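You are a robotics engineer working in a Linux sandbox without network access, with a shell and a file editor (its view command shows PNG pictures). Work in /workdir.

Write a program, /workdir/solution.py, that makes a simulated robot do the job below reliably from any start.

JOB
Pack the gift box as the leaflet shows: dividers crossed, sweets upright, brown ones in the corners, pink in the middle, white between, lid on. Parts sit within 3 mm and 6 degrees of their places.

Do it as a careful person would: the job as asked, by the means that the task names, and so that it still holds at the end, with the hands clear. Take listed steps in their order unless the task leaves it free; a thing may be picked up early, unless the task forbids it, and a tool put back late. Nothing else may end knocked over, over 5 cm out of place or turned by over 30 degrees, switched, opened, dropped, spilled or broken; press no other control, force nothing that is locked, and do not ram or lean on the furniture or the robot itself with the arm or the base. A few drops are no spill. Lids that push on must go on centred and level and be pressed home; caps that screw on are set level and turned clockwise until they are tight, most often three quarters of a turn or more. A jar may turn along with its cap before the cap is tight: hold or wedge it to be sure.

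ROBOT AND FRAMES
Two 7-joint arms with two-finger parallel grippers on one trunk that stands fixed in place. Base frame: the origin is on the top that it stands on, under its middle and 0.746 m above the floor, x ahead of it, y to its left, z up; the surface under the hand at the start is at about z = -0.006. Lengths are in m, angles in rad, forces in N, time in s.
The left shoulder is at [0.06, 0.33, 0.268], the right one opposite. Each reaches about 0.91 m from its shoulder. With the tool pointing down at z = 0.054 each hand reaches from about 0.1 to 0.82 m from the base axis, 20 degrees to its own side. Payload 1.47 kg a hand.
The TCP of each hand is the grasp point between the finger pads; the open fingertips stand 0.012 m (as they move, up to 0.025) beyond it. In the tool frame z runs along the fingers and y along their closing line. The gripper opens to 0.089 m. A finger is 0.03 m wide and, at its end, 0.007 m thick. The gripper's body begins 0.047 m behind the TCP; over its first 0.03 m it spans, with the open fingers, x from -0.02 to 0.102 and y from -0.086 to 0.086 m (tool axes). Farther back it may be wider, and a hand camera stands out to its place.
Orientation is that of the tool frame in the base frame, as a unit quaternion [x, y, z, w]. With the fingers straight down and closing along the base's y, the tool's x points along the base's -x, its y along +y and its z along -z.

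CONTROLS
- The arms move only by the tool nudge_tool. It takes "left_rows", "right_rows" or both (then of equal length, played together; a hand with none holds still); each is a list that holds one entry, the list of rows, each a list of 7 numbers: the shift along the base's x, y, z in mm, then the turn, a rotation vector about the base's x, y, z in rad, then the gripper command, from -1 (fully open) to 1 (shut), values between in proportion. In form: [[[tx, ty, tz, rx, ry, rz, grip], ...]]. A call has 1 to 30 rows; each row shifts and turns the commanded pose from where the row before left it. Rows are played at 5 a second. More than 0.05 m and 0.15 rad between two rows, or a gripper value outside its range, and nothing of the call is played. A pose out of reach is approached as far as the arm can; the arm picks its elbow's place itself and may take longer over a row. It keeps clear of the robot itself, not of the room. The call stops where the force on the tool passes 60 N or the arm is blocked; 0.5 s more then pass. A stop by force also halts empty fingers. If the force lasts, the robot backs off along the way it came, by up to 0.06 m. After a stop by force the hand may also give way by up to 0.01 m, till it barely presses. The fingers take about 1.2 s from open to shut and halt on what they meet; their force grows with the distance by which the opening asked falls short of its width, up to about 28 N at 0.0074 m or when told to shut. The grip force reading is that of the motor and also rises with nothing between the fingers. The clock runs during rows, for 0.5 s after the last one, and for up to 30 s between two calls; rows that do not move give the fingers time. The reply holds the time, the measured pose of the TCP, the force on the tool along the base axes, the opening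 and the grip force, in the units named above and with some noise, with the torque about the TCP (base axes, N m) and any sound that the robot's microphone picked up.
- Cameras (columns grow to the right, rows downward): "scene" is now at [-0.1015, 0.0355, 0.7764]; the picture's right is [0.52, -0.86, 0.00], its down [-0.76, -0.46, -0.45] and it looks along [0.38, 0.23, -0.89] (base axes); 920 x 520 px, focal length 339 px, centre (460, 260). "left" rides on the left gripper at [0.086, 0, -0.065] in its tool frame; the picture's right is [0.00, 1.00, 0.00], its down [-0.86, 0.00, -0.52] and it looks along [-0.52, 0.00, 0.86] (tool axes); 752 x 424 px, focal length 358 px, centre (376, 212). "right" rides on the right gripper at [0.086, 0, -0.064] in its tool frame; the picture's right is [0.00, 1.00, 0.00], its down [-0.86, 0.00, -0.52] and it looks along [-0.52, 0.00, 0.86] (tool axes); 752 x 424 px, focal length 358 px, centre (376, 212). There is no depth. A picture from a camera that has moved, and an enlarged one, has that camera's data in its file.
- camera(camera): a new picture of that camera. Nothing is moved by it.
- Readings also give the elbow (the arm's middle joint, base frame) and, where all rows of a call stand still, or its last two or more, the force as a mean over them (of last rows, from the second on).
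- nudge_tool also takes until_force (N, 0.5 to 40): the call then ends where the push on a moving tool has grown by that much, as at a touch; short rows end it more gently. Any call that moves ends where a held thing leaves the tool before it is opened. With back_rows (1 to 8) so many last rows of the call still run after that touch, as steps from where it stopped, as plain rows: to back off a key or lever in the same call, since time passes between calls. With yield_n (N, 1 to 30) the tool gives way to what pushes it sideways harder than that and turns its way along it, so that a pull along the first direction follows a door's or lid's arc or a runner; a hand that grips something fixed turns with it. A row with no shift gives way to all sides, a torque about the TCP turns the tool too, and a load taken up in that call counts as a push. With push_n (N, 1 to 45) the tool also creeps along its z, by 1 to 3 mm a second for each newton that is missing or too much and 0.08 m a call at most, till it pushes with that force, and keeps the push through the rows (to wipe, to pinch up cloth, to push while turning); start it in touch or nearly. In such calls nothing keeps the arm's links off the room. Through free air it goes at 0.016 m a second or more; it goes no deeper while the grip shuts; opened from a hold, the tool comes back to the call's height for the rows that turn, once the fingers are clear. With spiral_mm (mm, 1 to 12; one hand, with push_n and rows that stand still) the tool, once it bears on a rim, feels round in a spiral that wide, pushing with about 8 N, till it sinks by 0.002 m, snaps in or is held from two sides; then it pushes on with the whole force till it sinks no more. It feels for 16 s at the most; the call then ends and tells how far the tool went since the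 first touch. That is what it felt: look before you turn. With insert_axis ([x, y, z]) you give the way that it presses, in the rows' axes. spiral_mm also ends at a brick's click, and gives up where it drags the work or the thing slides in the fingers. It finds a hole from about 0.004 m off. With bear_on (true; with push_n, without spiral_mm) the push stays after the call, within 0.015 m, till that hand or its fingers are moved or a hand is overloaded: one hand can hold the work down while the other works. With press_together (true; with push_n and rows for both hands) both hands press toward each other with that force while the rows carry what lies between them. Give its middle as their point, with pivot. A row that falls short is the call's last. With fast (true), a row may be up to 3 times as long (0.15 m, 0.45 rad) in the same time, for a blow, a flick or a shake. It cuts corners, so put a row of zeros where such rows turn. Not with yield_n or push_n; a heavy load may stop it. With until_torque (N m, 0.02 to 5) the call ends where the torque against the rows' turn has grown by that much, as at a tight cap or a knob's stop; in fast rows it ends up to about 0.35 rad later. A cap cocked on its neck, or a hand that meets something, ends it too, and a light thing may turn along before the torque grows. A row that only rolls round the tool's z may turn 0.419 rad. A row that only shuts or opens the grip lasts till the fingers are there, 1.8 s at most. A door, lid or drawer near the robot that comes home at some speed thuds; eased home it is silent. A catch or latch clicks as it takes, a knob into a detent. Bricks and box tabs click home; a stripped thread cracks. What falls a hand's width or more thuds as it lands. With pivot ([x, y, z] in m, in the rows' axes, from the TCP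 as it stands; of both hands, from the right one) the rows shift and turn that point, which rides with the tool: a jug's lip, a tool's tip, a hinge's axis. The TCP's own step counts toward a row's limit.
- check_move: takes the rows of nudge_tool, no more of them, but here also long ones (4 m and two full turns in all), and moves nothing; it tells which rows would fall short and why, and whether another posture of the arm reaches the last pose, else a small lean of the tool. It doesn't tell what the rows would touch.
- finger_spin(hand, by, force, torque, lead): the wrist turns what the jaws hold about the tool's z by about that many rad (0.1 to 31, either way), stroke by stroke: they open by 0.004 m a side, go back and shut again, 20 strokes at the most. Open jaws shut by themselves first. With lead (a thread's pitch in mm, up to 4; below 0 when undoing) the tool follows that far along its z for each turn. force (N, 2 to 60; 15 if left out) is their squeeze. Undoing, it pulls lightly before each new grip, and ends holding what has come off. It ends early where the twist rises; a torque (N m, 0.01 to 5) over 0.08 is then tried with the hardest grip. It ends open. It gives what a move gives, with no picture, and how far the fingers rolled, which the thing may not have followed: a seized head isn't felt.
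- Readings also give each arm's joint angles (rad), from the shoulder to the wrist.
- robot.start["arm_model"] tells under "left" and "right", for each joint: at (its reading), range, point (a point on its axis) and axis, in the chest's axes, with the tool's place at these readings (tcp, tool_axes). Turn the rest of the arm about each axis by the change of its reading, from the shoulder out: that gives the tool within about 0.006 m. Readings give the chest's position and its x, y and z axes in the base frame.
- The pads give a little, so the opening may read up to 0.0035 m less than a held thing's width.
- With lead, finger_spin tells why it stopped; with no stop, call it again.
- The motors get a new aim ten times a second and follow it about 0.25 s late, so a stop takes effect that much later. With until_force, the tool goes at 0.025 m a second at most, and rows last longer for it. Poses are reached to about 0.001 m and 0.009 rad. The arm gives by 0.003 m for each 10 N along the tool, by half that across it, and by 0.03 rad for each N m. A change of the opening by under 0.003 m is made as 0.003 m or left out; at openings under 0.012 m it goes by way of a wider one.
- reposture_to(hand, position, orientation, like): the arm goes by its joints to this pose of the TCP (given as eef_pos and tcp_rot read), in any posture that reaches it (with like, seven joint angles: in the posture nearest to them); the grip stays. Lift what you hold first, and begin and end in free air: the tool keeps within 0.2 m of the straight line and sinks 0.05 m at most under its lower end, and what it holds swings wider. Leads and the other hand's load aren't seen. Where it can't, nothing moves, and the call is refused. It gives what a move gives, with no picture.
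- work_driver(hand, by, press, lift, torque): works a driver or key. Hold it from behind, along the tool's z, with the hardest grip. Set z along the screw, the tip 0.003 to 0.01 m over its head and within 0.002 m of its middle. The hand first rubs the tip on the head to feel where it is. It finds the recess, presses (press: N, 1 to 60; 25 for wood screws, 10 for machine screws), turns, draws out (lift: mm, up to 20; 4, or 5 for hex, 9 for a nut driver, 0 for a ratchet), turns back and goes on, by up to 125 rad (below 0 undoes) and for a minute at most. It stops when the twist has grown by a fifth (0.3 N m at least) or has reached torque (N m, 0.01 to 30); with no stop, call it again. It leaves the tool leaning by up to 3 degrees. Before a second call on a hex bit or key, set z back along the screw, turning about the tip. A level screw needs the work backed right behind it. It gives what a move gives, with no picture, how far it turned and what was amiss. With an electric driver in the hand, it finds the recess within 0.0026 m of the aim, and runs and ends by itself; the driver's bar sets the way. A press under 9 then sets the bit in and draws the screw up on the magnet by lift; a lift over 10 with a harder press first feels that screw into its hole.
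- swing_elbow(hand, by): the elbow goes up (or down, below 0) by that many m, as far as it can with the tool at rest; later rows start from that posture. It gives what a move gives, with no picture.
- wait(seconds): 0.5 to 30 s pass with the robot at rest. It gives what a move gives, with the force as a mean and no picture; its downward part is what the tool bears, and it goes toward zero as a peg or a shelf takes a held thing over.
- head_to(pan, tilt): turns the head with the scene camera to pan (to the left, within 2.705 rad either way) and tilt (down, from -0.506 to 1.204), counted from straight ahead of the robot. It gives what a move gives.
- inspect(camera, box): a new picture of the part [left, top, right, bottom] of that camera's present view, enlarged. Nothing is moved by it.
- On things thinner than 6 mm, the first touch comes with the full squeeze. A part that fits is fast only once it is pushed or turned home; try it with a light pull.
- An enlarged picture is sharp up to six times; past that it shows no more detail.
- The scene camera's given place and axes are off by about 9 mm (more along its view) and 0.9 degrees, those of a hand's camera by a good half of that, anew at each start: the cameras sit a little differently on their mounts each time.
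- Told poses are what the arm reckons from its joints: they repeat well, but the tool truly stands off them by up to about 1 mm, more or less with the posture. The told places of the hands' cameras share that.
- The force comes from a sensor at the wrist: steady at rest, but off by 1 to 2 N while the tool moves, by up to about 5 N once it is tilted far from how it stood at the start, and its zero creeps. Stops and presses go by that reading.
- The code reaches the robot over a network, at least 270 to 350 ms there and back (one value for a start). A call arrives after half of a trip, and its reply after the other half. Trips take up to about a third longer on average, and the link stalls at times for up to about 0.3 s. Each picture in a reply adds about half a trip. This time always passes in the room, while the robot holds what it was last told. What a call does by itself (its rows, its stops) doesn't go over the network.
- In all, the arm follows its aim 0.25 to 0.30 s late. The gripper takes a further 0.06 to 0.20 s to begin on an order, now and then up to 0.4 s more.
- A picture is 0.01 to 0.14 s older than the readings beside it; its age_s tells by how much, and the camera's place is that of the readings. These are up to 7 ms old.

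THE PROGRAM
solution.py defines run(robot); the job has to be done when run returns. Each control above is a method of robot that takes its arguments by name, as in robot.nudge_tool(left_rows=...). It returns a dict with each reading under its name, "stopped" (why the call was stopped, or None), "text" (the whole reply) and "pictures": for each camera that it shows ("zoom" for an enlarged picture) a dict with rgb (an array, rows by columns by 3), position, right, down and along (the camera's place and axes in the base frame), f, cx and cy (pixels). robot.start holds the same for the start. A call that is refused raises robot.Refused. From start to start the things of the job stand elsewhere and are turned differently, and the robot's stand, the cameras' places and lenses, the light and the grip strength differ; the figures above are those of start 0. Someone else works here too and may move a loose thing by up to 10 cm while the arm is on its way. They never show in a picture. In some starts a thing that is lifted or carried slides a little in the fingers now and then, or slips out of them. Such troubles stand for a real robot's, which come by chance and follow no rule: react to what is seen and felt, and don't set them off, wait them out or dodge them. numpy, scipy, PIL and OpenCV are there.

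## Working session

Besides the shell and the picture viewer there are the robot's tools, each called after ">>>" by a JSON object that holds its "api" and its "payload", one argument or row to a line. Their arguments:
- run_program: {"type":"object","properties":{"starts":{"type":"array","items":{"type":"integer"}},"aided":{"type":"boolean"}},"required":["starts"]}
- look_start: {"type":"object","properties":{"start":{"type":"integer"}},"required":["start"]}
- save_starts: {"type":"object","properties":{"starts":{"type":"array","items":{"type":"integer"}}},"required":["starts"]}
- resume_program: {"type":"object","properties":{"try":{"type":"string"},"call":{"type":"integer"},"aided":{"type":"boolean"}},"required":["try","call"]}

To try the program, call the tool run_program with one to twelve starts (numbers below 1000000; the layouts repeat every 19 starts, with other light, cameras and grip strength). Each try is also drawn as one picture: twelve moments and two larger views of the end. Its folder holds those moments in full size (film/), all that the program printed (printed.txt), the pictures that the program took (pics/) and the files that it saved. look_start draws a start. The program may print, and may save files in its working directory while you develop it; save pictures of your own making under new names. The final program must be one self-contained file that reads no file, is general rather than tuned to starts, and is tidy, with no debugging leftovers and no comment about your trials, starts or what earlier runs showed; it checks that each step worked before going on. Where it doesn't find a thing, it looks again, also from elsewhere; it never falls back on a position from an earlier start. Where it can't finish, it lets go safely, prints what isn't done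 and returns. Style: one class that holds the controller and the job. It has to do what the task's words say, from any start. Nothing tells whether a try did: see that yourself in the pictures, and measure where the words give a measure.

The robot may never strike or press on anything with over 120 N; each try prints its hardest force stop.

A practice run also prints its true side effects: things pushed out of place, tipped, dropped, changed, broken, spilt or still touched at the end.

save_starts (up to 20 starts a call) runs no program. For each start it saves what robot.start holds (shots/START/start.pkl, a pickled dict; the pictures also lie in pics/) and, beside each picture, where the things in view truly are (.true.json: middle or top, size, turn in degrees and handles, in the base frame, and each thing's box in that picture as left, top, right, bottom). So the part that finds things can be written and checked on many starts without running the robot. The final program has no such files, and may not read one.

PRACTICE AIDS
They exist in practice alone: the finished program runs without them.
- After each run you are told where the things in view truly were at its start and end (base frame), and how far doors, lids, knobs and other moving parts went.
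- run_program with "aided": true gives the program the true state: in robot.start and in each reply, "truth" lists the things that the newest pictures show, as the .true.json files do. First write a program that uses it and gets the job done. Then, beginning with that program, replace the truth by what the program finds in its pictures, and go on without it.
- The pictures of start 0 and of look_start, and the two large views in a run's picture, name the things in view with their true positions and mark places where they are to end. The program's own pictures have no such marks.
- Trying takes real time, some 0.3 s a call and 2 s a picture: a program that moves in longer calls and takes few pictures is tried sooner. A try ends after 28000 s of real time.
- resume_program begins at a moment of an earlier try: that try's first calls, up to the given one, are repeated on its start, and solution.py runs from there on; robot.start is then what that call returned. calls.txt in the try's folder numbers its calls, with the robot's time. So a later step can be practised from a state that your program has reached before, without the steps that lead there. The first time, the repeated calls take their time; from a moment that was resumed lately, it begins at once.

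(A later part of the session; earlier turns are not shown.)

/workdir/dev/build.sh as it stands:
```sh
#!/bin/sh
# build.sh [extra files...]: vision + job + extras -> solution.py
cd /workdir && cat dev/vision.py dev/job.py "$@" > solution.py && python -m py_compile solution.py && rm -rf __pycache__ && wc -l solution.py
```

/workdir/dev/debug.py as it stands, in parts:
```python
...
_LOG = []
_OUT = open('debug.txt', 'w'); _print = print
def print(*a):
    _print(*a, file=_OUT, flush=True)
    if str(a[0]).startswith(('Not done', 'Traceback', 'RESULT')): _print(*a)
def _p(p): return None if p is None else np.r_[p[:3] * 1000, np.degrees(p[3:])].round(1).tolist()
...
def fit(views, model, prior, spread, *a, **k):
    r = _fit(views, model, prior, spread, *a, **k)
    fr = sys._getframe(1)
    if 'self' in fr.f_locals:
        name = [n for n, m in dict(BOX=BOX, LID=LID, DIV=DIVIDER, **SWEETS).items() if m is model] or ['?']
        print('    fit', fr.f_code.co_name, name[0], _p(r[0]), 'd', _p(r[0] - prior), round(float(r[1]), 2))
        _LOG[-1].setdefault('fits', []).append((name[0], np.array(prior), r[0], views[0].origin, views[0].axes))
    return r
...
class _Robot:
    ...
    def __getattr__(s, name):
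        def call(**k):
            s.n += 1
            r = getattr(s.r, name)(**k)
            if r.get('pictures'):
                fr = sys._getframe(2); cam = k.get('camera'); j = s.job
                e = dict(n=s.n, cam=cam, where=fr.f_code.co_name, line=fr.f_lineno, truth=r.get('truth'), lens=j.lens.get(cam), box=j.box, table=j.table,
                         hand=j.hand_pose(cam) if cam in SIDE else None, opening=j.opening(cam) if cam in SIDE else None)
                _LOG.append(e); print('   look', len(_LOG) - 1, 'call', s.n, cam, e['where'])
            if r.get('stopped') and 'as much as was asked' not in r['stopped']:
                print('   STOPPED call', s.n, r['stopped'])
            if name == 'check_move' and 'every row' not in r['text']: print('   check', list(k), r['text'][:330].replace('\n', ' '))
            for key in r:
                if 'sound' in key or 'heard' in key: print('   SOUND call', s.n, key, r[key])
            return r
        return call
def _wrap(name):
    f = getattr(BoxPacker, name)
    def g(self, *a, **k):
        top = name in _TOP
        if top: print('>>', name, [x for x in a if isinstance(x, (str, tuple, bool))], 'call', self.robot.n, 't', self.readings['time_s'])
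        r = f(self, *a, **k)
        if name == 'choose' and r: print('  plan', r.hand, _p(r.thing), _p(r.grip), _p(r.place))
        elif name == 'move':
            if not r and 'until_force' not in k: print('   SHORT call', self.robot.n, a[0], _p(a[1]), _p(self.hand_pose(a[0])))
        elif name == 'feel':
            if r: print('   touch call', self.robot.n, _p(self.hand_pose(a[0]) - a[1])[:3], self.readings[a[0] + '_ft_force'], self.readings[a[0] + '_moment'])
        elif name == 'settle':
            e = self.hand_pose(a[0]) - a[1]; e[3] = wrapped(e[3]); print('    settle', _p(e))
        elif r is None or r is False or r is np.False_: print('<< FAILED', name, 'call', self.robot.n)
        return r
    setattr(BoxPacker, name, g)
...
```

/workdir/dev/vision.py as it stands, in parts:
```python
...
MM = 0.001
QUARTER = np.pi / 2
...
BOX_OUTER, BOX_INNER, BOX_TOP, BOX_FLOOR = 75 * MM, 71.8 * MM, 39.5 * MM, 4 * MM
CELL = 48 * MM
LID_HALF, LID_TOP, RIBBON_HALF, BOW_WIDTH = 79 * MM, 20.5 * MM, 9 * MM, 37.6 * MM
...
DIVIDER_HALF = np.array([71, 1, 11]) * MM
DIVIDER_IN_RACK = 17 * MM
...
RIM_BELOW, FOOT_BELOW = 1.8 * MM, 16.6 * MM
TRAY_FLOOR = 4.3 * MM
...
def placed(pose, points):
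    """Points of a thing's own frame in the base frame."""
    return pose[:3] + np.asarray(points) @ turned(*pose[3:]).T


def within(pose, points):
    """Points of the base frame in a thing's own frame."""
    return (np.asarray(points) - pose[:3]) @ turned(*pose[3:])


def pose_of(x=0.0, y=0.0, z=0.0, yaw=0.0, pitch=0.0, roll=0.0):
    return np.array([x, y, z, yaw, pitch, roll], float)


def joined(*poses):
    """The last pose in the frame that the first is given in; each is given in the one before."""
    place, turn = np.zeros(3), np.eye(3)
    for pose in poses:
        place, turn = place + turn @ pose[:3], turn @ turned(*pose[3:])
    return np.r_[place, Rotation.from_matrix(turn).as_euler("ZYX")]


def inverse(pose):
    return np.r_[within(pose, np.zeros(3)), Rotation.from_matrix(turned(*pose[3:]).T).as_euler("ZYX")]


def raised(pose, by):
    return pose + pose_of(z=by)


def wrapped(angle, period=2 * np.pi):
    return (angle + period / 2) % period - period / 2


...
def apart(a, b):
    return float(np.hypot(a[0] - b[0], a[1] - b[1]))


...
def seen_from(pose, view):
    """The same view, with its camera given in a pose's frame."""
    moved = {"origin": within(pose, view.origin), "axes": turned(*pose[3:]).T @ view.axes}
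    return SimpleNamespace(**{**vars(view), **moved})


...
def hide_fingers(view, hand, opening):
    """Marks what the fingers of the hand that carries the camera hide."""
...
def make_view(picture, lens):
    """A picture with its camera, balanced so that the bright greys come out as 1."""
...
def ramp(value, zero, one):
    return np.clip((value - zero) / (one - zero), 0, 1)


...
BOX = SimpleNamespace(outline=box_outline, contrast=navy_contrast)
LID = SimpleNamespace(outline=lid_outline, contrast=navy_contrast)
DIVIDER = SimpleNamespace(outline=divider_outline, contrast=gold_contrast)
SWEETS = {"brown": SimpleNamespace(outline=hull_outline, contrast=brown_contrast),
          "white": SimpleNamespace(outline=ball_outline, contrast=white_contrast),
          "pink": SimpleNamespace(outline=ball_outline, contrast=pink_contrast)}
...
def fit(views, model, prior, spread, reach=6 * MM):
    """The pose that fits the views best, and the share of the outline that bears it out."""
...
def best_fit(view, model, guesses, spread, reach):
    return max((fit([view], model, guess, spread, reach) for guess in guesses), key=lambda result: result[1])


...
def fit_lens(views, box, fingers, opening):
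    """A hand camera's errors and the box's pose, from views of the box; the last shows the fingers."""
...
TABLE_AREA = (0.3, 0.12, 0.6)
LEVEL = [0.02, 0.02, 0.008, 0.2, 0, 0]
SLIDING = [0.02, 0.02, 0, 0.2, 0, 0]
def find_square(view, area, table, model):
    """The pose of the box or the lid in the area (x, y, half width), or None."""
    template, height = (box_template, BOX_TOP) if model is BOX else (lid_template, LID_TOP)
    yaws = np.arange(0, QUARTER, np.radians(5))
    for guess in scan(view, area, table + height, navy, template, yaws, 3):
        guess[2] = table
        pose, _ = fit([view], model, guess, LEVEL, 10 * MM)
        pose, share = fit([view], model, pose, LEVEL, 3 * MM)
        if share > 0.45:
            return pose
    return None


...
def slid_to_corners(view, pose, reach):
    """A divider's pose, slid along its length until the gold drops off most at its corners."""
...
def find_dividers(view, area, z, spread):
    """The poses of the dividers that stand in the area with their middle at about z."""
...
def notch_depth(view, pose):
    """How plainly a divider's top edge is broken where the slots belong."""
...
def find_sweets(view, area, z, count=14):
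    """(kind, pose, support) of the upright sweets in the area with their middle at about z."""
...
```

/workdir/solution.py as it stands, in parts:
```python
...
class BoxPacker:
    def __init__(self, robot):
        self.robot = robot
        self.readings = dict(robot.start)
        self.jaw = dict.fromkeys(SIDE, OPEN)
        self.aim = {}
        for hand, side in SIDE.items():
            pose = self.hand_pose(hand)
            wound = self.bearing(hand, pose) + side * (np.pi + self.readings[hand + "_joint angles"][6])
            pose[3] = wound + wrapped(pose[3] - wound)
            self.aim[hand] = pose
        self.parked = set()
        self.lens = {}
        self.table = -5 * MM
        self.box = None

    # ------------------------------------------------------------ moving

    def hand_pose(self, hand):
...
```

View /workdir/pics/m.png

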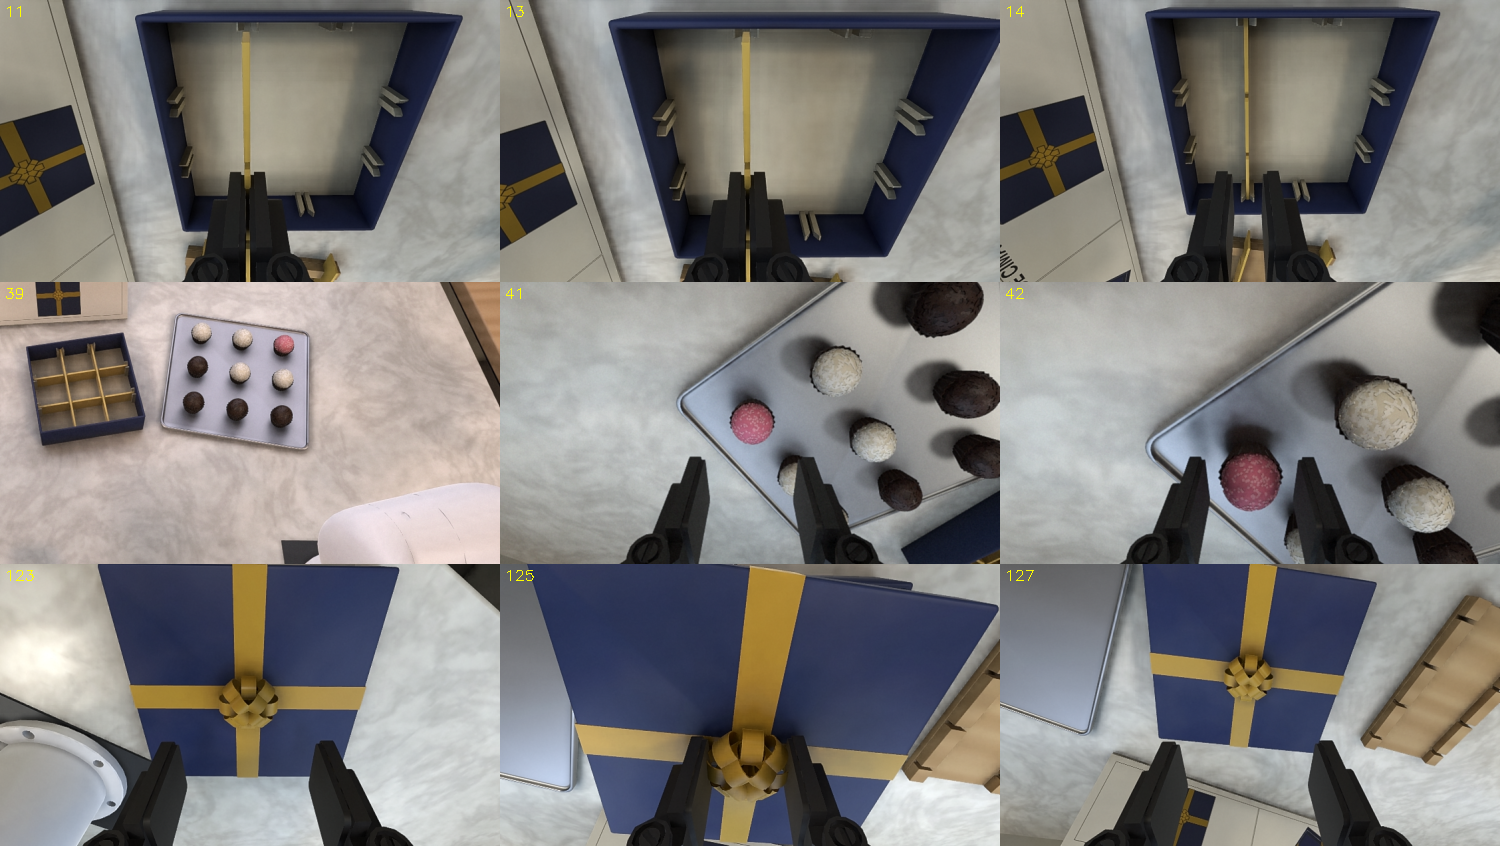

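```bash
cd /workdir && cp dev/job.py dev/job_v1.py && python - <<'E'
import re
s=open('dev/vision.py').read()
s=s.replace('''        guess[2] = table
        pose, _ = fit([view], model, guess, LEVEL, 10 * MM)
        pose, share = fit([view], model, pose, LEVEL, 3 * MM)
        if share > 0.45:
            return pose
''','''        for z in (table, table - 10 * MM, table + 10 * MM):
            pose, _ = fit([view], model, np.r_[guess[:2], z, guess[3:]], LEVEL, 10 * MM)
            pose, share = fit([view], model, pose, LEVEL, 3 * MM)
            if share > 0.45:
                return pose
''')
open('dev/vision.py','w').write(s)
E
cat > dev/job.py <<'E'


# ---------------------------------------------------------------- the robot and the job

SIDE = {"left": 1, "right": -1}
OTHER = {"left": "right", "right": "left"}
SHOULDER = {"left": np.array([0.06, 0.33]), "right": np.array([0.06, -0.33])}
OPEN = 88.8 * MM
# A hand's pose is that of its nearly shut fingertips: z up the fingers, the camera toward -x.
FINGER = 24.8 * MM
TRAVEL_HEIGHT = 75 * MM
ATTEMPTS = 8

LOWER_SLOTS = [pose_of(way * CELL / 2, 0, BOX_FLOOR + DIVIDER_HALF[2], QUARTER) for way in (1, -1)]
UPPER_SLOTS = [pose_of(0, way * CELL / 2, BOX_FLOOR + DIVIDER_HALF[2]) for way in (-1, 1)]
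CELLS = {"pink": [(0, 0)],
         "white": [(0, 1), (1, 0), (-1, 0), (0, -1)],
         "brown": [(1, 1), (-1, 1), (1, -1), (-1, -1)]}
# The fingers are too thick for a cell, so they stay just over the dividers.
OVER_DIVIDERS = BOX_FLOOR + 2 * DIVIDER_HALF[2] + 1.2 * MM
SWEET_GRIP = {"pink": 26 * MM, "white": 27 * MM, "brown": 27 * MM}
SWEET_GUIDE = {"pink": 26.5 * MM, "white": 24.5 * MM, "brown": 24.5 * MM}
LID_DEPTH = 16 * MM


def need(condition, trouble):
    if not condition:
        raise RuntimeError(trouble)


class BoxPacker:
    """Drives the robot through the leaflet's steps, checking each and repeating what failed."""

    def __init__(self, robot):
        self.robot = robot
        self.readings = dict(robot.start)
        self.jaw = dict.fromkeys(SIDE, OPEN)
        self.aim = {}
        for hand, side in SIDE.items():
            pose = self.hand_pose(hand)
            wound = self.bearing(hand, pose) + side * (np.pi + self.readings[hand + "_joint angles"][6])
            pose[3] = wound + wrapped(pose[3] - wound)
            self.aim[hand] = pose
        self.parked = set()
        self.lens = {}
        self.searches = {}
        self.table = -5 * MM
        self.box = None
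        self.load = None

    # ------------------------------------------------------------ moving

    def hand_pose(self, hand):
        turn = Rotation.from_quat(self.readings[hand + "_tcp_rot"]) * Rotation.from_euler("Y", np.pi)
        return np.r_[self.readings[hand + "_eef_pos"] - turn.apply([0, 0, FINGER]), turn.as_euler("ZYX")]

    def opening(self, hand):
        return self.readings[hand + "_opening"]

    def grips(self, hand):
        return self.readings[hand + "_grasp_force"] > 0.8

    @staticmethod
    def bearing(hand, pose):
        return np.arctan2(pose[1] - SHOULDER[hand][1], pose[0] - SHOULDER[hand][0])

    def twist(self, hand, pose):
        """How far the wrist is from one end of its range, which spans nearly a full turn."""
        return SIDE[hand] * (pose[3] - self.bearing(hand, pose)) % (2 * np.pi)

    def unwound(self, hand, pose):
        """The same pose, with its yaw counted so that the wrist stays in its range on the way."""
        return np.r_[pose[:3], self.bearing(hand, pose) + SIDE[hand] * self.twist(hand, pose), pose[4:]]

    def grip_command(self, hand):
        return float(np.clip(1 - 2 * self.jaw[hand] / OPEN, -1, 1))

    def rows(self, hand, start, goal, stride, turn=0.14):
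        """Rows that lead from one pose to another, straight but for a bow round the arm's own foot."""
        def path(count):
            poses = np.linspace(start, goal, count + 1)
            offsets = poses[:, :2] - SHOULDER[hand]
            radii = np.linalg.norm(offsets, axis=1, keepdims=True)
            least = np.linspace(*np.minimum(radii[[0, -1]], 0.28), count + 1)
            poses[:, :2] += offsets * (np.maximum(least / radii, 1) - 1)
            return poses

        length = 40 * np.linalg.norm(np.diff(path(40)[:, :3], axis=0), axis=1).max()
        poses = path(int(max(length / stride, np.linalg.norm(goal[3:] - start[3:]) / turn)) + 1)
        turns = Rotation.from_euler("ZYX", poses[:, 3:])
        shifts = np.diff(poses[:, :3] + turns.apply([0, 0, FINGER]), axis=0) / MM
        steps = np.c_[shifts, (turns[1:] * turns[:-1].inv()).as_rotvec()]
        return [step + [self.grip_command(hand)] for step in steps.tolist()]

    def play(self, hand, rows, rest=1, **options):
        """Plays the rows and `rest` still ones. Returns why they were stopped, or ''."""
        rows = rows + [[0.0] * 6 + [self.grip_command(hand)]] * rest
        for first in range(0, len(rows), 30):
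            self.readings.update(self.robot.nudge_tool(**{hand + "_rows": [rows[first:first + 30]]}, **options))
            if self.readings["stopped"]:
                return self.readings["stopped"]
        return ""

    def drive(self, hand, goal, stride, unwind=False, **options):
        """Moves a hand toward a pose. True if it got there."""
        self.parked.discard(hand)
        for _ in range(3):
            start = self.aim[hand]
            goal = np.r_[goal[:3], start[3] + wrapped(goal[3] - start[3]), goal[4:]]
            goal = self.unwound(hand, goal) if unwind else goal
            stopped = self.play(hand, self.rows(hand, start, goal, stride), **options)
            pose = self.hand_pose(hand)
            arrived = not stopped and np.linalg.norm(pose[:3] - goal[:3]) < 6 * MM
            self.aim[hand] = goal if arrived else self.unwound(hand, pose)
            if "left the tool" not in stopped:
                break
            self.play(hand, [], rest=3)
            need(self.load is None or self.grips(hand), "it slipped out of the fingers")
        return arrived

    def move(self, hand, goal, stride=0.035, **options):
        need(self.drive(hand, goal, stride, **options), "the hand did not get where it should")

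    def feel(self, hand, goal, force=3.0):
        """Moves slowly toward a pose. True if the hand touched something on the way."""
        return not self.drive(hand, goal, 2 * MM, rest=2, until_force=force)

    def settle(self, hand, goal, tolerance=0.45 * MM):
        """Moves to a pose and corrects what the arm lands beside it."""
        self.move(hand, goal, stride=0.015, rest=2)
        for _ in range(3):
            error = goal[:3] - self.hand_pose(hand)[:3]
            if abs(error).max() < tolerance:
                break
            self.move(hand, self.aim[hand] + pose_of(*(0.7 * error)), rest=2)

    def set_jaw(self, hand, opening):
        self.jaw[hand] = opening
        if self.play(hand, [], rest=3):
            self.play(hand, [], rest=3)
            self.aim[hand] = self.unwound(hand, self.hand_pose(hand))

    def rise(self, hand, height=TRAVEL_HEIGHT):
        missing = self.table + height - self.aim[hand][2]
        if missing > 2 * MM:
            self.move(hand, raised(self.aim[hand], missing), stride=0.012)

    def travel(self, hand, goal):
        """Goes to or over a pose, above the things on the table and with the other arm out of the way."""
        self.park(OTHER[hand])
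        self.rise(hand)
        self.move(hand, raised(goal, max(0.0, self.table + TRAVEL_HEIGHT - goal[2])), unwind=True, rest=2)

    def park(self, hand):
        if hand not in self.parked:
            side = SIDE[hand]
            self.drive(hand, raised(self.aim[hand], max(0.0, 0.125 - self.aim[hand][2])), 0.015, rest=0)
            self.move(hand, pose_of(0.18, side * 0.64, 0.2, side * 2.0), unwind=True, rest=2)
            self.parked.add(hand)

    # ------------------------------------------------------------ planning

    def can_reach(self, hand, poses):
        self.park(OTHER[hand])
        route = [self.aim[hand]]
        for pose in poses:
            pose = self.unwound(hand, pose)
            route += [raised(pose, 0.06), pose, raised(pose, 0.06)]
        rows = [row for leg in zip(route, route[1:]) for row in self.rows(hand, *leg, 0.15, 0.6)]
        return "every row is in reach" in self.robot.check_move(**{hand + "_rows": [rows]})["text"]

    def strain(self, hand, pose):
        """How awkward a pose is: near the wrist's stop, far out, or with the camera by the leaflet."""
        margin = np.pi - abs(self.twist(hand, pose) - np.pi)
        distance = apart(placed(pose, [0, 0, 0.15]), SHOULDER[hand])
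        if margin < 0.25 or not 0.15 < distance < 0.72:
            return np.inf
        return (ramp(margin, 0.7, 0.25) + distance + 2 * ramp(distance, 0.21, 0.15)
                + 0.2 * abs(wrapped(pose[3])) + 2 * ramp(abs(wrapped(pose[3])), 1.9, 2.8))

    def choose(self, things, grips, places):
        """The easiest hand, grip, and equivalent poses of a thing and its place that are in reach."""
        options = []
        for hand, thing, (cost, grip), place in product(SIDE, things, grips, places):
            poses = [joined(thing, grip), joined(self.box, place, grip)]
            cost += sum(self.strain(hand, pose) for pose in poses) + 0.3 * (hand in self.parked)
            cost += 0.2 * abs(wrapped(poses[0][3] - poses[1][3]))
            if cost < np.inf:
                options.append((cost, poses, SimpleNamespace(hand=hand, thing=thing, grip=grip, place=place)))
        options.sort(key=lambda option: option[0])
        options.sort(key=lambda option, first=options[:1]: (int(option[0] / 2), option[2].hand != first[0][2].hand))
        plan = next((plan for _, poses, plan in options[:80] if self.can_reach(plan.hand, poses)), None)
        need(plan is not None, "it is out of reach")
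        return plan

    # ------------------------------------------------------------ looking

    def look(self, hand):
        picture = self.robot.camera(camera=hand)["pictures"][hand]
        view = make_view(picture, self.lens.get(hand, np.zeros(7)))
        if hand in self.lens:
            hide_fingers(view, self.hand_pose(hand), self.opening(hand))
        return view

    def head_view(self, side):
        """An enlarged view of one half of the table, with the arms out of the way."""
        for hand in SIDE:
            self.park(hand)
        camera = self.robot.start["pictures"]["scene"]
        middle = np.array([camera["cx"] - SIDE[side] * 0.27 * camera["f"], camera["cy"]])
        half = np.array([0.42, 0.237]) * camera["f"]
        part = np.r_[middle - half, middle + half].astype(int).tolist()
        return make_view(self.robot.inspect(camera="scene", box=part)["pictures"]["zoom"], np.zeros(7))

    def sightings(self, side, search):
        """What a search finds in one view of the table after another: from the head, then from the hands."""
        hands = (side, OTHER[side])
        for hand in hands:
            yield from search(self.head_view(hand))
        for hand, y in product(hands, (0.24, 0.44, 0.04)):
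            self.jaw[hand] = OPEN
            self.park(OTHER[hand])
            self.rise(hand, 0.13)
            self.travel(hand, pose_of(0.28, SIDE[hand] * y, 0.22, SIDE[hand] * QUARTER, 0.3))
            yield from search(self.look(hand))

    def find(self, name, side, search):
        """The next sighting of a kind of thing. When the sightings run out, the search begins anew."""
        found = next(self.searches[name], None) if name in self.searches else None
        if found is None:
            self.searches[name] = self.sightings(side, search)
            found = next(self.searches[name], None)
        need(found is not None, f"no {name} is to be seen")
        return found

    def squares(self, view, area, model):
        pose = find_square(view, area, self.table, model)
        return [] if pose is None else [pose]

    def note_box(self, pose):
        """Keeps the box's pose, with its sides numbered as before."""
        before = 0.0 if self.box is None else self.box[3]
        self.box = pose_of(*pose[:2], self.table, before + wrapped(pose[3] - before, QUARTER))

    def find_box(self):
        self.note_box(self.find("box", "left", lambda view: self.squares(view, TABLE_AREA, BOX)))

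    def measure_box(self, view):
        """Updates the box's pose from a close view. False if the view does not show it."""
        guesses = [self.box] + self.squares(view, (*self.box[:2], 0.22), BOX)
        guesses = [pose_of(*guess[:2], self.table, guess[3]) for guess in guesses]
        pose, share = best_fit(view, BOX, guesses, [5 * MM, 5 * MM, 0.5 * MM, 0.05, 0, 0], 4 * MM)
        if share > 0.35:
            self.note_box(pose)
            self.searches.pop("box", None)
        self.box_lost = share <= 0.35
        return not self.box_lost

    def calibrate(self, hand):
        """Finds how a hand's camera sits, from views of the empty box and of the fingers over its floor."""
        self.jaw[hand] = 60 * MM
        yaw = min((0, SIDE[hand] * QUARTER), key=lambda turn: self.strain(hand, self.box + pose_of(yaw=turn)))
        views, poses = [], []
        for offset in ((0.02, 0.04, 0.15), (0, -0.025, 0.085)):
            self.travel(hand, joined(self.box, pose_of(yaw=yaw), pose_of(*offset)))
            views.append(self.look(hand))
            poses.append(find_square(views[-1], (*self.box[:2], 0.25), self.table, BOX))
            self.box_lost = poses[-1] is None
            need(not self.box_lost, "the box is not where it was seen")
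            self.note_box(poses[-1])
        need(apart(*poses) < 8 * MM, "the box moved")
        inside = joined(self.box, pose_of(z=18 * MM, yaw=yaw))
        self.travel(hand, inside)
        need(not self.feel(hand, inside), "something is in the box")
        views.append(self.look(hand))
        fingers = joined(self.hand_pose(hand), pose_of(z=3.9 * MM))
        lens, box, share = fit_lens(views, poses[-1], fingers, self.opening(hand))
        need(share > 0.45, "the views of the box do not agree")
        self.lens[hand], self.table = lens, box[2]
        self.note_box(box)

    # ------------------------------------------------------------ picking and placing

    def home_in(self, plan, search, period):
        """Hovers over a thing until a fresh look finds it right under the hand."""
        for _ in range(4):
            self.travel(plan.hand, joined(plan.thing, plan.grip))
            before = plan.thing
            found = search(self.look(plan.hand), before[:2])
            need(found, "it is not where it was seen")
            seen = min(found, key=lambda pose: apart(pose, before))
            plan.thing = pose_of(*seen[:3], before[3] + (wrapped(seen[3] - before[3], period) if period else 0))
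            if apart(seen, before) < 3 * MM:
                return
        need(False, "it does not keep still")

    def take(self, plan, clearance, opening):
        """Lowers the open fingers round a thing, feeling for the last stretch, and closes them."""
        hand, goal = plan.hand, joined(plan.thing, plan.grip)
        self.settle(hand, raised(goal, clearance))
        need(not self.feel(hand, raised(self.aim[hand], -clearance)), "the fingers met something")
        plan.wide = self.jaw[hand]
        self.set_jaw(hand, opening)
        need(self.grips(hand), "the fingers closed on nothing")
        plan.held = joined(inverse(self.hand_pose(hand)), plan.thing)
        plan.held[1] = 0
        self.load = plan
        self.move(hand, raised(self.aim[hand], 15 * MM), stride=4 * MM, rest=0)

    def let_go(self, hand, opening):
        self.load = None
        self.set_jaw(hand, opening)

    def seat(self, plan):
        """The hand's pose that brings the held thing to its place."""
        return joined(self.box, plan.place, inverse(plan.held))

    def line_up(self, plan, measure_held, heights):
        """Lowers a held thing toward its place in stages, looking at it and at the box before each."""
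        hand, stage = plan.hand, 0
        self.travel(hand, self.seat(plan))
        for _ in range(len(heights) + 5):
            before, view = self.seat(plan), self.look(hand)
            plan.held = measure_held(seen_from(self.hand_pose(hand), view), plan.held)
            if not self.measure_box(view):
                self.rise(hand, 0.15)
                need(self.measure_box(self.look(hand)), "the box is not where it was seen")
            goal = self.seat(plan)
            if apart(goal, before) + BOX_OUTER * abs(wrapped(goal[3] - before[3])) > 4 * MM:
                self.travel(hand, goal)
                stage = 0
            else:
                self.settle(hand, raised(goal, heights[stage]))
                stage += 1
            if stage == len(heights):
                return
        need(False, "it does not keep still")

    def recover(self):
        """Sets down what a hand still holds, where it was taken from, and lifts both hands clear."""
        plan, self.load = self.load, None
        if plan is not None:
            self.searches.clear()
            if self.grips(plan.hand):
                goal = joined(plan.thing, inverse(plan.held))
                self.travel(plan.hand, goal)
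                self.settle(plan.hand, raised(goal, 25 * MM))
                self.feel(plan.hand, goal)
            self.set_jaw(plan.hand, plan.wide)
        for hand in SIDE:
            self.rise(hand)

    # ------------------------------------------------------------ dividers

    def loose_dividers(self, view, area, spread, slots_up):
        z = self.table + DIVIDER_IN_RACK
        found = [np.r_[pose[:2], z, pose[3:]] for pose in find_dividers(view, area, z, spread)
                 if apart(pose, self.box) > BOX_OUTER and (notch_depth(view, pose) > 0.14) == slots_up]
        return sorted(found, key=lambda pose: -pose[0])

    def pack_divider(self, slot, slots_up):
        def measure_held(view, held):
            held, share = fit([view], DIVIDER, slid_to_corners(view, held, 12 * MM),
                              [5 * MM, 0.5 * MM, 0, 0.01, 0.02, 0], 1.2 * MM)
            need(share > 0.4, "it is not in the fingers")
            return held

        divider = self.find(f"divider with its slots {'up' if slots_up else 'down'}", "left",
                            lambda view: self.loose_dividers(view, TABLE_AREA, LEVEL, slots_up))
        grips = [(abs(along) * 50 + abs(lean) * 8, pose_of(along, 0, 8 * MM * abs(lean), pitch=lean))
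                 for along in (0, -CELL, CELL) for lean in (0, -0.25, 0.25, 0.5)]
        flips = [pose_of(), pose_of(yaw=np.pi)]
        plan = self.choose([divider + flip for flip in flips], grips, [slot + flip for flip in flips])
        hand = plan.hand
        self.jaw[hand] = 20 * MM
        self.home_in(plan, lambda view, near: self.loose_dividers(view, (*near, 0.14), SLIDING, slots_up), np.pi)
        self.take(plan, 18 * MM, 0)
        plan.held[[3, 5]] = 0
        over_rim = BOX_TOP - BOX_FLOOR
        self.line_up(plan, measure_held, (over_rim + 8 * MM, over_rim + 2.5 * MM))
        goal = self.seat(plan)
        self.feel(hand, raised(goal, -3 * MM))
        need(self.hand_pose(hand)[2] < goal[2] + 2 * MM, "it does not go into its guides")
        self.let_go(hand, 14 * MM)
        self.rise(hand, 0.09)
        view = self.look(hand)
        self.measure_box(view)
        fit([seen_from(self.box, view)], DIVIDER, plan.place, [0, 2 * MM, 2 * MM, 0.02, 0.02, 0], 3 * MM)

    # ------------------------------------------------------------ sweets

    def loose_sweets(self, view, area, kind):
        z = self.table + TRAY_FLOOR + FOOT_BELOW
        return [pose_of(*sweet.pose[:2], z) for sweet in find_sweets(view, area, z, 24)
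                if sweet.kind == kind and apart(sweet.pose, self.box) > 0.09]

    def pack_sweet(self, kind, cell):
        def measure_held(view, held):
            need(self.grips(hand), "it is not in the fingers")
            return fit([view], SWEETS[kind], held, [3 * MM, 0.5 * MM, 0, 0, 0, 0], 4 * MM)[0]

        sweet = self.find(f"{kind} sweet", "right", lambda view: self.loose_sweets(view, TABLE_AREA, kind))
        back = 9 * MM if all(cell) else 0
        place = pose_of(cell[0] * CELL, cell[1] * CELL, BOX_FLOOR + FOOT_BELOW, np.arctan2(cell[1], cell[0]))
        grips = [(0, pose_of(-back, 0, -2.1 * MM, yaw)) for yaw in (0, np.pi)]
        plan = self.choose([sweet + pose_of(yaw=k * np.pi / 4) for k in range(8)], grips, [place])
        hand = plan.hand
        self.jaw[hand] = 44 * MM
        self.home_in(plan, lambda view, near: self.loose_sweets(view, (*near, 0.055), kind), 0)
        self.take(plan, 20 * MM, SWEET_GRIP[kind])
        plan.held[4:] = 0
        drop = OVER_DIVIDERS + plan.held[2] - place[2]
        self.line_up(plan, measure_held, (drop + 18 * MM, drop))
        self.let_go(hand, 36 * MM)
        self.set_jaw(hand, SWEET_GUIDE[kind])
        self.set_jaw(hand, 32 * MM)
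        self.rise(hand)
        view = self.look(hand)
        self.measure_box(view)
        fit([seen_from(self.box, view)], SWEETS[kind], place, [5 * MM, 5 * MM, 0, 0, 0, 0], 5 * MM)

    # ------------------------------------------------------------ lid

    def put_lid(self):
        lid = self.find("lid", "left", lambda view: self.squares(view, TABLE_AREA, LID))
        lid[2] = self.table
        turns = [pose_of(yaw=k * QUARTER) for k in range(4)]
        grips = [(abs(lean) * 8 + yaw * 2, pose_of(z=LID_TOP + 2 * MM + 15 * MM * abs(lean), yaw=yaw, pitch=lean))
                 for yaw in (0, np.pi / 4) for lean in (0, -0.25, 0.25)]
        plan = self.choose([lid + turn for turn in turns], grips, [raised(turn, BOX_TOP) for turn in turns])
        hand = plan.hand
        self.jaw[hand] = 60 * MM
        self.travel(hand, raised(joined(self.box, plan.place, plan.grip), 0.02))
        need(self.measure_box(self.look(hand)), "the box is not where it was seen")
        self.home_in(plan, lambda view, near: self.squares(view, (*near, 0.22), LID), QUARTER)
        self.take(plan, 22 * MM, 30 * MM)
        self.travel(hand, self.seat(plan))
        for height in (10 * MM, 3 * MM):
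            plan.held, share = fit([seen_from(self.hand_pose(hand), self.look(hand))], LID, plan.held,
                                   [5 * MM, 5 * MM, 2 * MM, 0.1, 0.03, 0.03], 8 * MM)
            need(share > 0.5, "it is not in the fingers")
            self.settle(hand, raised(self.seat(plan), height))
        goal = self.seat(plan)
        self.feel(hand, raised(goal, -25 * MM), 4)
        need(self.hand_pose(hand)[2] < goal[2] - 3 * MM, "it does not go over the rim")
        self.feel(hand, raised(goal, -25 * MM), 15)
        need(self.hand_pose(hand)[2] < goal[2] - LID_DEPTH + 1.5 * MM, "it does not go home")
        self.let_go(hand, 60 * MM)
        self.rise(hand, 0.14)
        view = self.look(hand)
        fit([seen_from(self.box, view)], LID, raised(plan.place, -LID_DEPTH), [5 * MM] * 3 + [0.05] * 3, 4 * MM)

    # ------------------------------------------------------------ the job

    def steps(self):
        for hand in ("right", "left"):
            yield f"check of the {hand} camera", self.calibrate, (hand,)
        for slots, slots_up in ((LOWER_SLOTS, True), (UPPER_SLOTS, False)):
            for slot in slots:
                yield f"{'lower' if slots_up else 'upper'} divider", self.pack_divider, (slot, slots_up)
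        for kind, cells in CELLS.items():
            for cell in cells:
                yield f"{kind} sweet", self.pack_sweet, (kind, cell)
        yield "lid", self.put_lid, ()

    def trouble_with(self, action, *arguments):
        """Does something. Returns what went wrong, or None."""
        try:
            action(*arguments)
        except (RuntimeError, self.robot.Refused) as trouble:
            return str(trouble)
        return None

    def attempt(self, step, arguments):
        """Repeats a step until it works. Returns the last trouble if it never does."""
        for _ in range(ATTEMPTS):
            trouble = self.trouble_with(self.find_box) if self.box_lost else None
            trouble = trouble or self.trouble_with(step, *arguments)
            if trouble is None:
                break
            self.trouble_with(self.recover)
        return trouble

    def work(self):
        self.robot.head_to(pan=0.0, tilt=1.1)
        for hand in SIDE:
            self.drive(hand, np.r_[0.35, self.aim[hand][1], 0.28, self.aim[hand][3:]], 0.035)
        steps = list(self.steps())
        for number, (name, step, arguments) in enumerate(steps):
            trouble = self.attempt(step, arguments)
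            if trouble:
                print(f"Not done: {name} ({trouble})", *(later[0] for later in steps[number + 1:]), sep=", ")
                break
        for hand in SIDE:
            self.trouble_with(self.park, hand)


def run(robot):
    BoxPacker(robot).work()
E
python - <<'E'
s=open('/workdir/dev/job.py').read()
s=s.replace("        self.box = None\n        self.load = None\n","        self.box = None\n        self.box_lost = True\n        self.load = None\n")
s=s.replace("""TABLE_AREA, BOX)))
""","""TABLE_AREA, BOX)))
        self.box_lost = False
""")
open('/workdir/dev/job.py','w').write(s)
E
python - <<'E'
import pickle
log=pickle.load(open('/workdir/runs/007_start0/log.pkl','rb'))
for t in log[0][1]['truth']:
    if t['name'] in('gift box','strawberry sweet','leaflet') or 'lid' in t['name']: print(t)
print([t for t in log[0][1]['truth'] if 'divider' in t['name']][0]); print({t['name'] for t in log[0][1]['truth']})
E
```

```text
{'name': 'gift box', 'centre': [0.38, 0.161, 0.014], 'size': [0.15, 0.15, 0.04], 'yaw': -93.0, 'tilt': 0, 'foot_top_z': [-0.006, 0.034]}
{'name': 'strawberry sweet', 'centre': [0.308, -0.132, 0.014], 'size': [0.032, 0.032, 0.031], 'yaw': 177.0, 'tilt': 0, 'foot_top_z': [-0.002, 0.029]}
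{'name': 'gift box lid', 'centre': [0.291, 0.576, 0.015], 'size': [0.158, 0.158, 0.041], 'yaw': 93.0, 'tilt': 0, 'foot_top_z': [-0.006, 0.035]}
{'name': 'leaflet', 'centre': [0.602, 0.008, 0.127], 'size': [0.42, 0.193, 0.265], 'yaw': -83.0, 'tilt': 0, 'foot_top_z': [-0.006, 0.259]}
{'name': 'gold divider', 'centre': [0.285, 0.313, 0.011], 'size': [0.142, 0.002, 0.022], 'yaw': -55.0, 'tilt': 0, 'foot_top_z': [0.0, 0.022]}
{'coconut sweet', 'gift box', 'strawberry sweet', 'gift box lid', 'leaflet', 'chocolate sweet', 'gold divider'}
```

```bash
cd /workdir && python - <<'E'
s=open('dev/debug.py').read()
a=s.index('def _wrap(name):')
s=s[:a]+'''def _rel(truth):
    box = [t for t in truth or [] if t['name'] == 'gift box']
    if not box: return 'no truth'
    b = pose_of(*box[0]['centre'][:2], box[0]['foot_top_z'][0], wrapped(np.radians(box[0]['yaw']), QUARTER)); out = []
    for t in truth:
        p = within(b, t['centre']) * 1000; z = round((t['foot_top_z'][0] - b[2]) * 1000); n = t['name'].split()[-1 if 'sweet' not in t['name'] else 0][:4]
        if n in ('box', 'leaf'): continue
        if abs(p[:2]).max() > 75:
            if t['tilt'] > 3: out.append('%s@%s t%d!' % (n, t['centre'], t['tilt']))
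            continue
        e = wrapped(p[:2], 48 if 'sweet' in t['name'] else 24)
        out.append('%s %.1f z%d%s' % (n, np.hypot(*e), z, ' t%d' % t['tilt'] if t['tilt'] else ''))
    return '; '.join(out)
def _wrap(name):
    f = getattr(BoxPacker, name)
    def g(self, *a, **k):
        if name in _TOP: print('>>', name, [x for x in a if isinstance(x, (str, tuple, bool))], 'call', self.robot.n, 't', self.readings['time_s'])
        r = f(self, *a, **k)
        if name == 'choose' and r: print('  plan', r.hand, _p(r.thing), _p(r.grip), _p(r.place))
        elif name == 'drive':
            if not r and 'until_force' not in k: print('   SHORT call', self.robot.n, a[0], _p(a[1]), _p(self.hand_pose(a[0])))
        elif name == 'feel':
            if r: print('   touch call', self.robot.n, _p(self.hand_pose(a[0]) - a[1])[:3], self.readings[a[0] + '_ft_force'], self.readings[a[0] + '_moment'])
        elif name == 'settle':
            e = self.hand_pose(a[0]) - a[1]; e[3] = wrapped(e[3]); print('    settle', _p(e), 'jaw %.1f/%.1f' % (self.opening(a[0]) * 1000, self.readings[a[0] + '_grasp_force']))
        elif name == 'set_jaw': print('    jaw %.1f -> %.1f/%.1f' % (a[1] * 1000, self.opening(a[0]) * 1000, self.readings[a[0] + '_grasp_force']))
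        elif name == 'trouble_with':
            if r: print('RESULT trouble', a[0].__name__, [x for x in a[1:] if isinstance(x, (str, tuple, bool))], 'call', self.robot.n, r)
        elif name == 'attempt' and _LOG: print('   TRUTH', _rel(_LOG[-1]['truth']))
        return r
    g.__name__ = name
    setattr(BoxPacker, name, g)
_TOP = [n for n in vars(BoxPacker) if n.split('_')[0] in ('pack', 'put', 'calibrate', 'take', 'line', 'recover', 'stand', 'centre', 'lower', 'press', 'check', 'fetch', 'nudge')]
for _n in _TOP + ['choose', 'drive', 'settle', 'feel', 'set_jaw', 'trouble_with', 'attempt']: _wrap(_n)
def run(robot):
    r = _Robot(robot); r.job = BoxPacker(r)
    try:
        _main(r.job)
    except Exception:
        print(traceback.format_exc())
    print('END t', r.job.readings['time_s'], 'calls', r.n)
    pickle.dump(_LOG, open('log.pkl', 'wb'))
def _main(job):
    job.work(); job.robot.head_to(pan=2.7, tilt=-.5)
'''
s=s.replace('''def print(*a):
    _print(*a, file=_OUT, flush=True)
    if str(a[0]).startswith(('Not done', 'Traceback', 'RESULT')): _print(*a)''','''def print(*a, **k):
    _print(*a, file=_OUT, flush=True, **k)
    if str(a[0]).startswith(('Traceback', 'RESULT')): _print(*a)
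    if str(a[0]).startswith('Not done'): _print(a[0])''')
s=s.replace("    if 'self' in fr.f_locals:\n        name = [n for n, m in dict(BOX=BOX, LID=LID, DIV=DIVIDER, **SWEETS).items() if m is model] or ['?']\n        print('    fit', fr.f_code.co_name, name[0], _p(r[0]), 'd', _p(r[0] - prior)","    if fr.f_code.co_qualname.startswith('BoxPacker'):\n        name = [n for n, m in dict(BOX=BOX, LID=LID, DIV=DIVIDER, **SWEETS).items() if m is model] or ['?']\n        print('    fit', fr.f_code.co_name, name[0], _p(r[0]), 'd', _p(r[0] - prior)")
s=s.replace("""            for key in r:
                if 'sound' in key or 'heard' in key: print('   SOUND call', s.n, key, r[key])""","""            for line in r['text'].split('\\n'):
                if 'sound' in line or 'heard' in line or 'thud' in line: print('   SOUND call', s.n, line)""")
open('dev/debug.py','w').write(s)
E
python --version; dev/build.sh dev/debug.py
```

```text
Python 3.13.15
1143 solution.py
```

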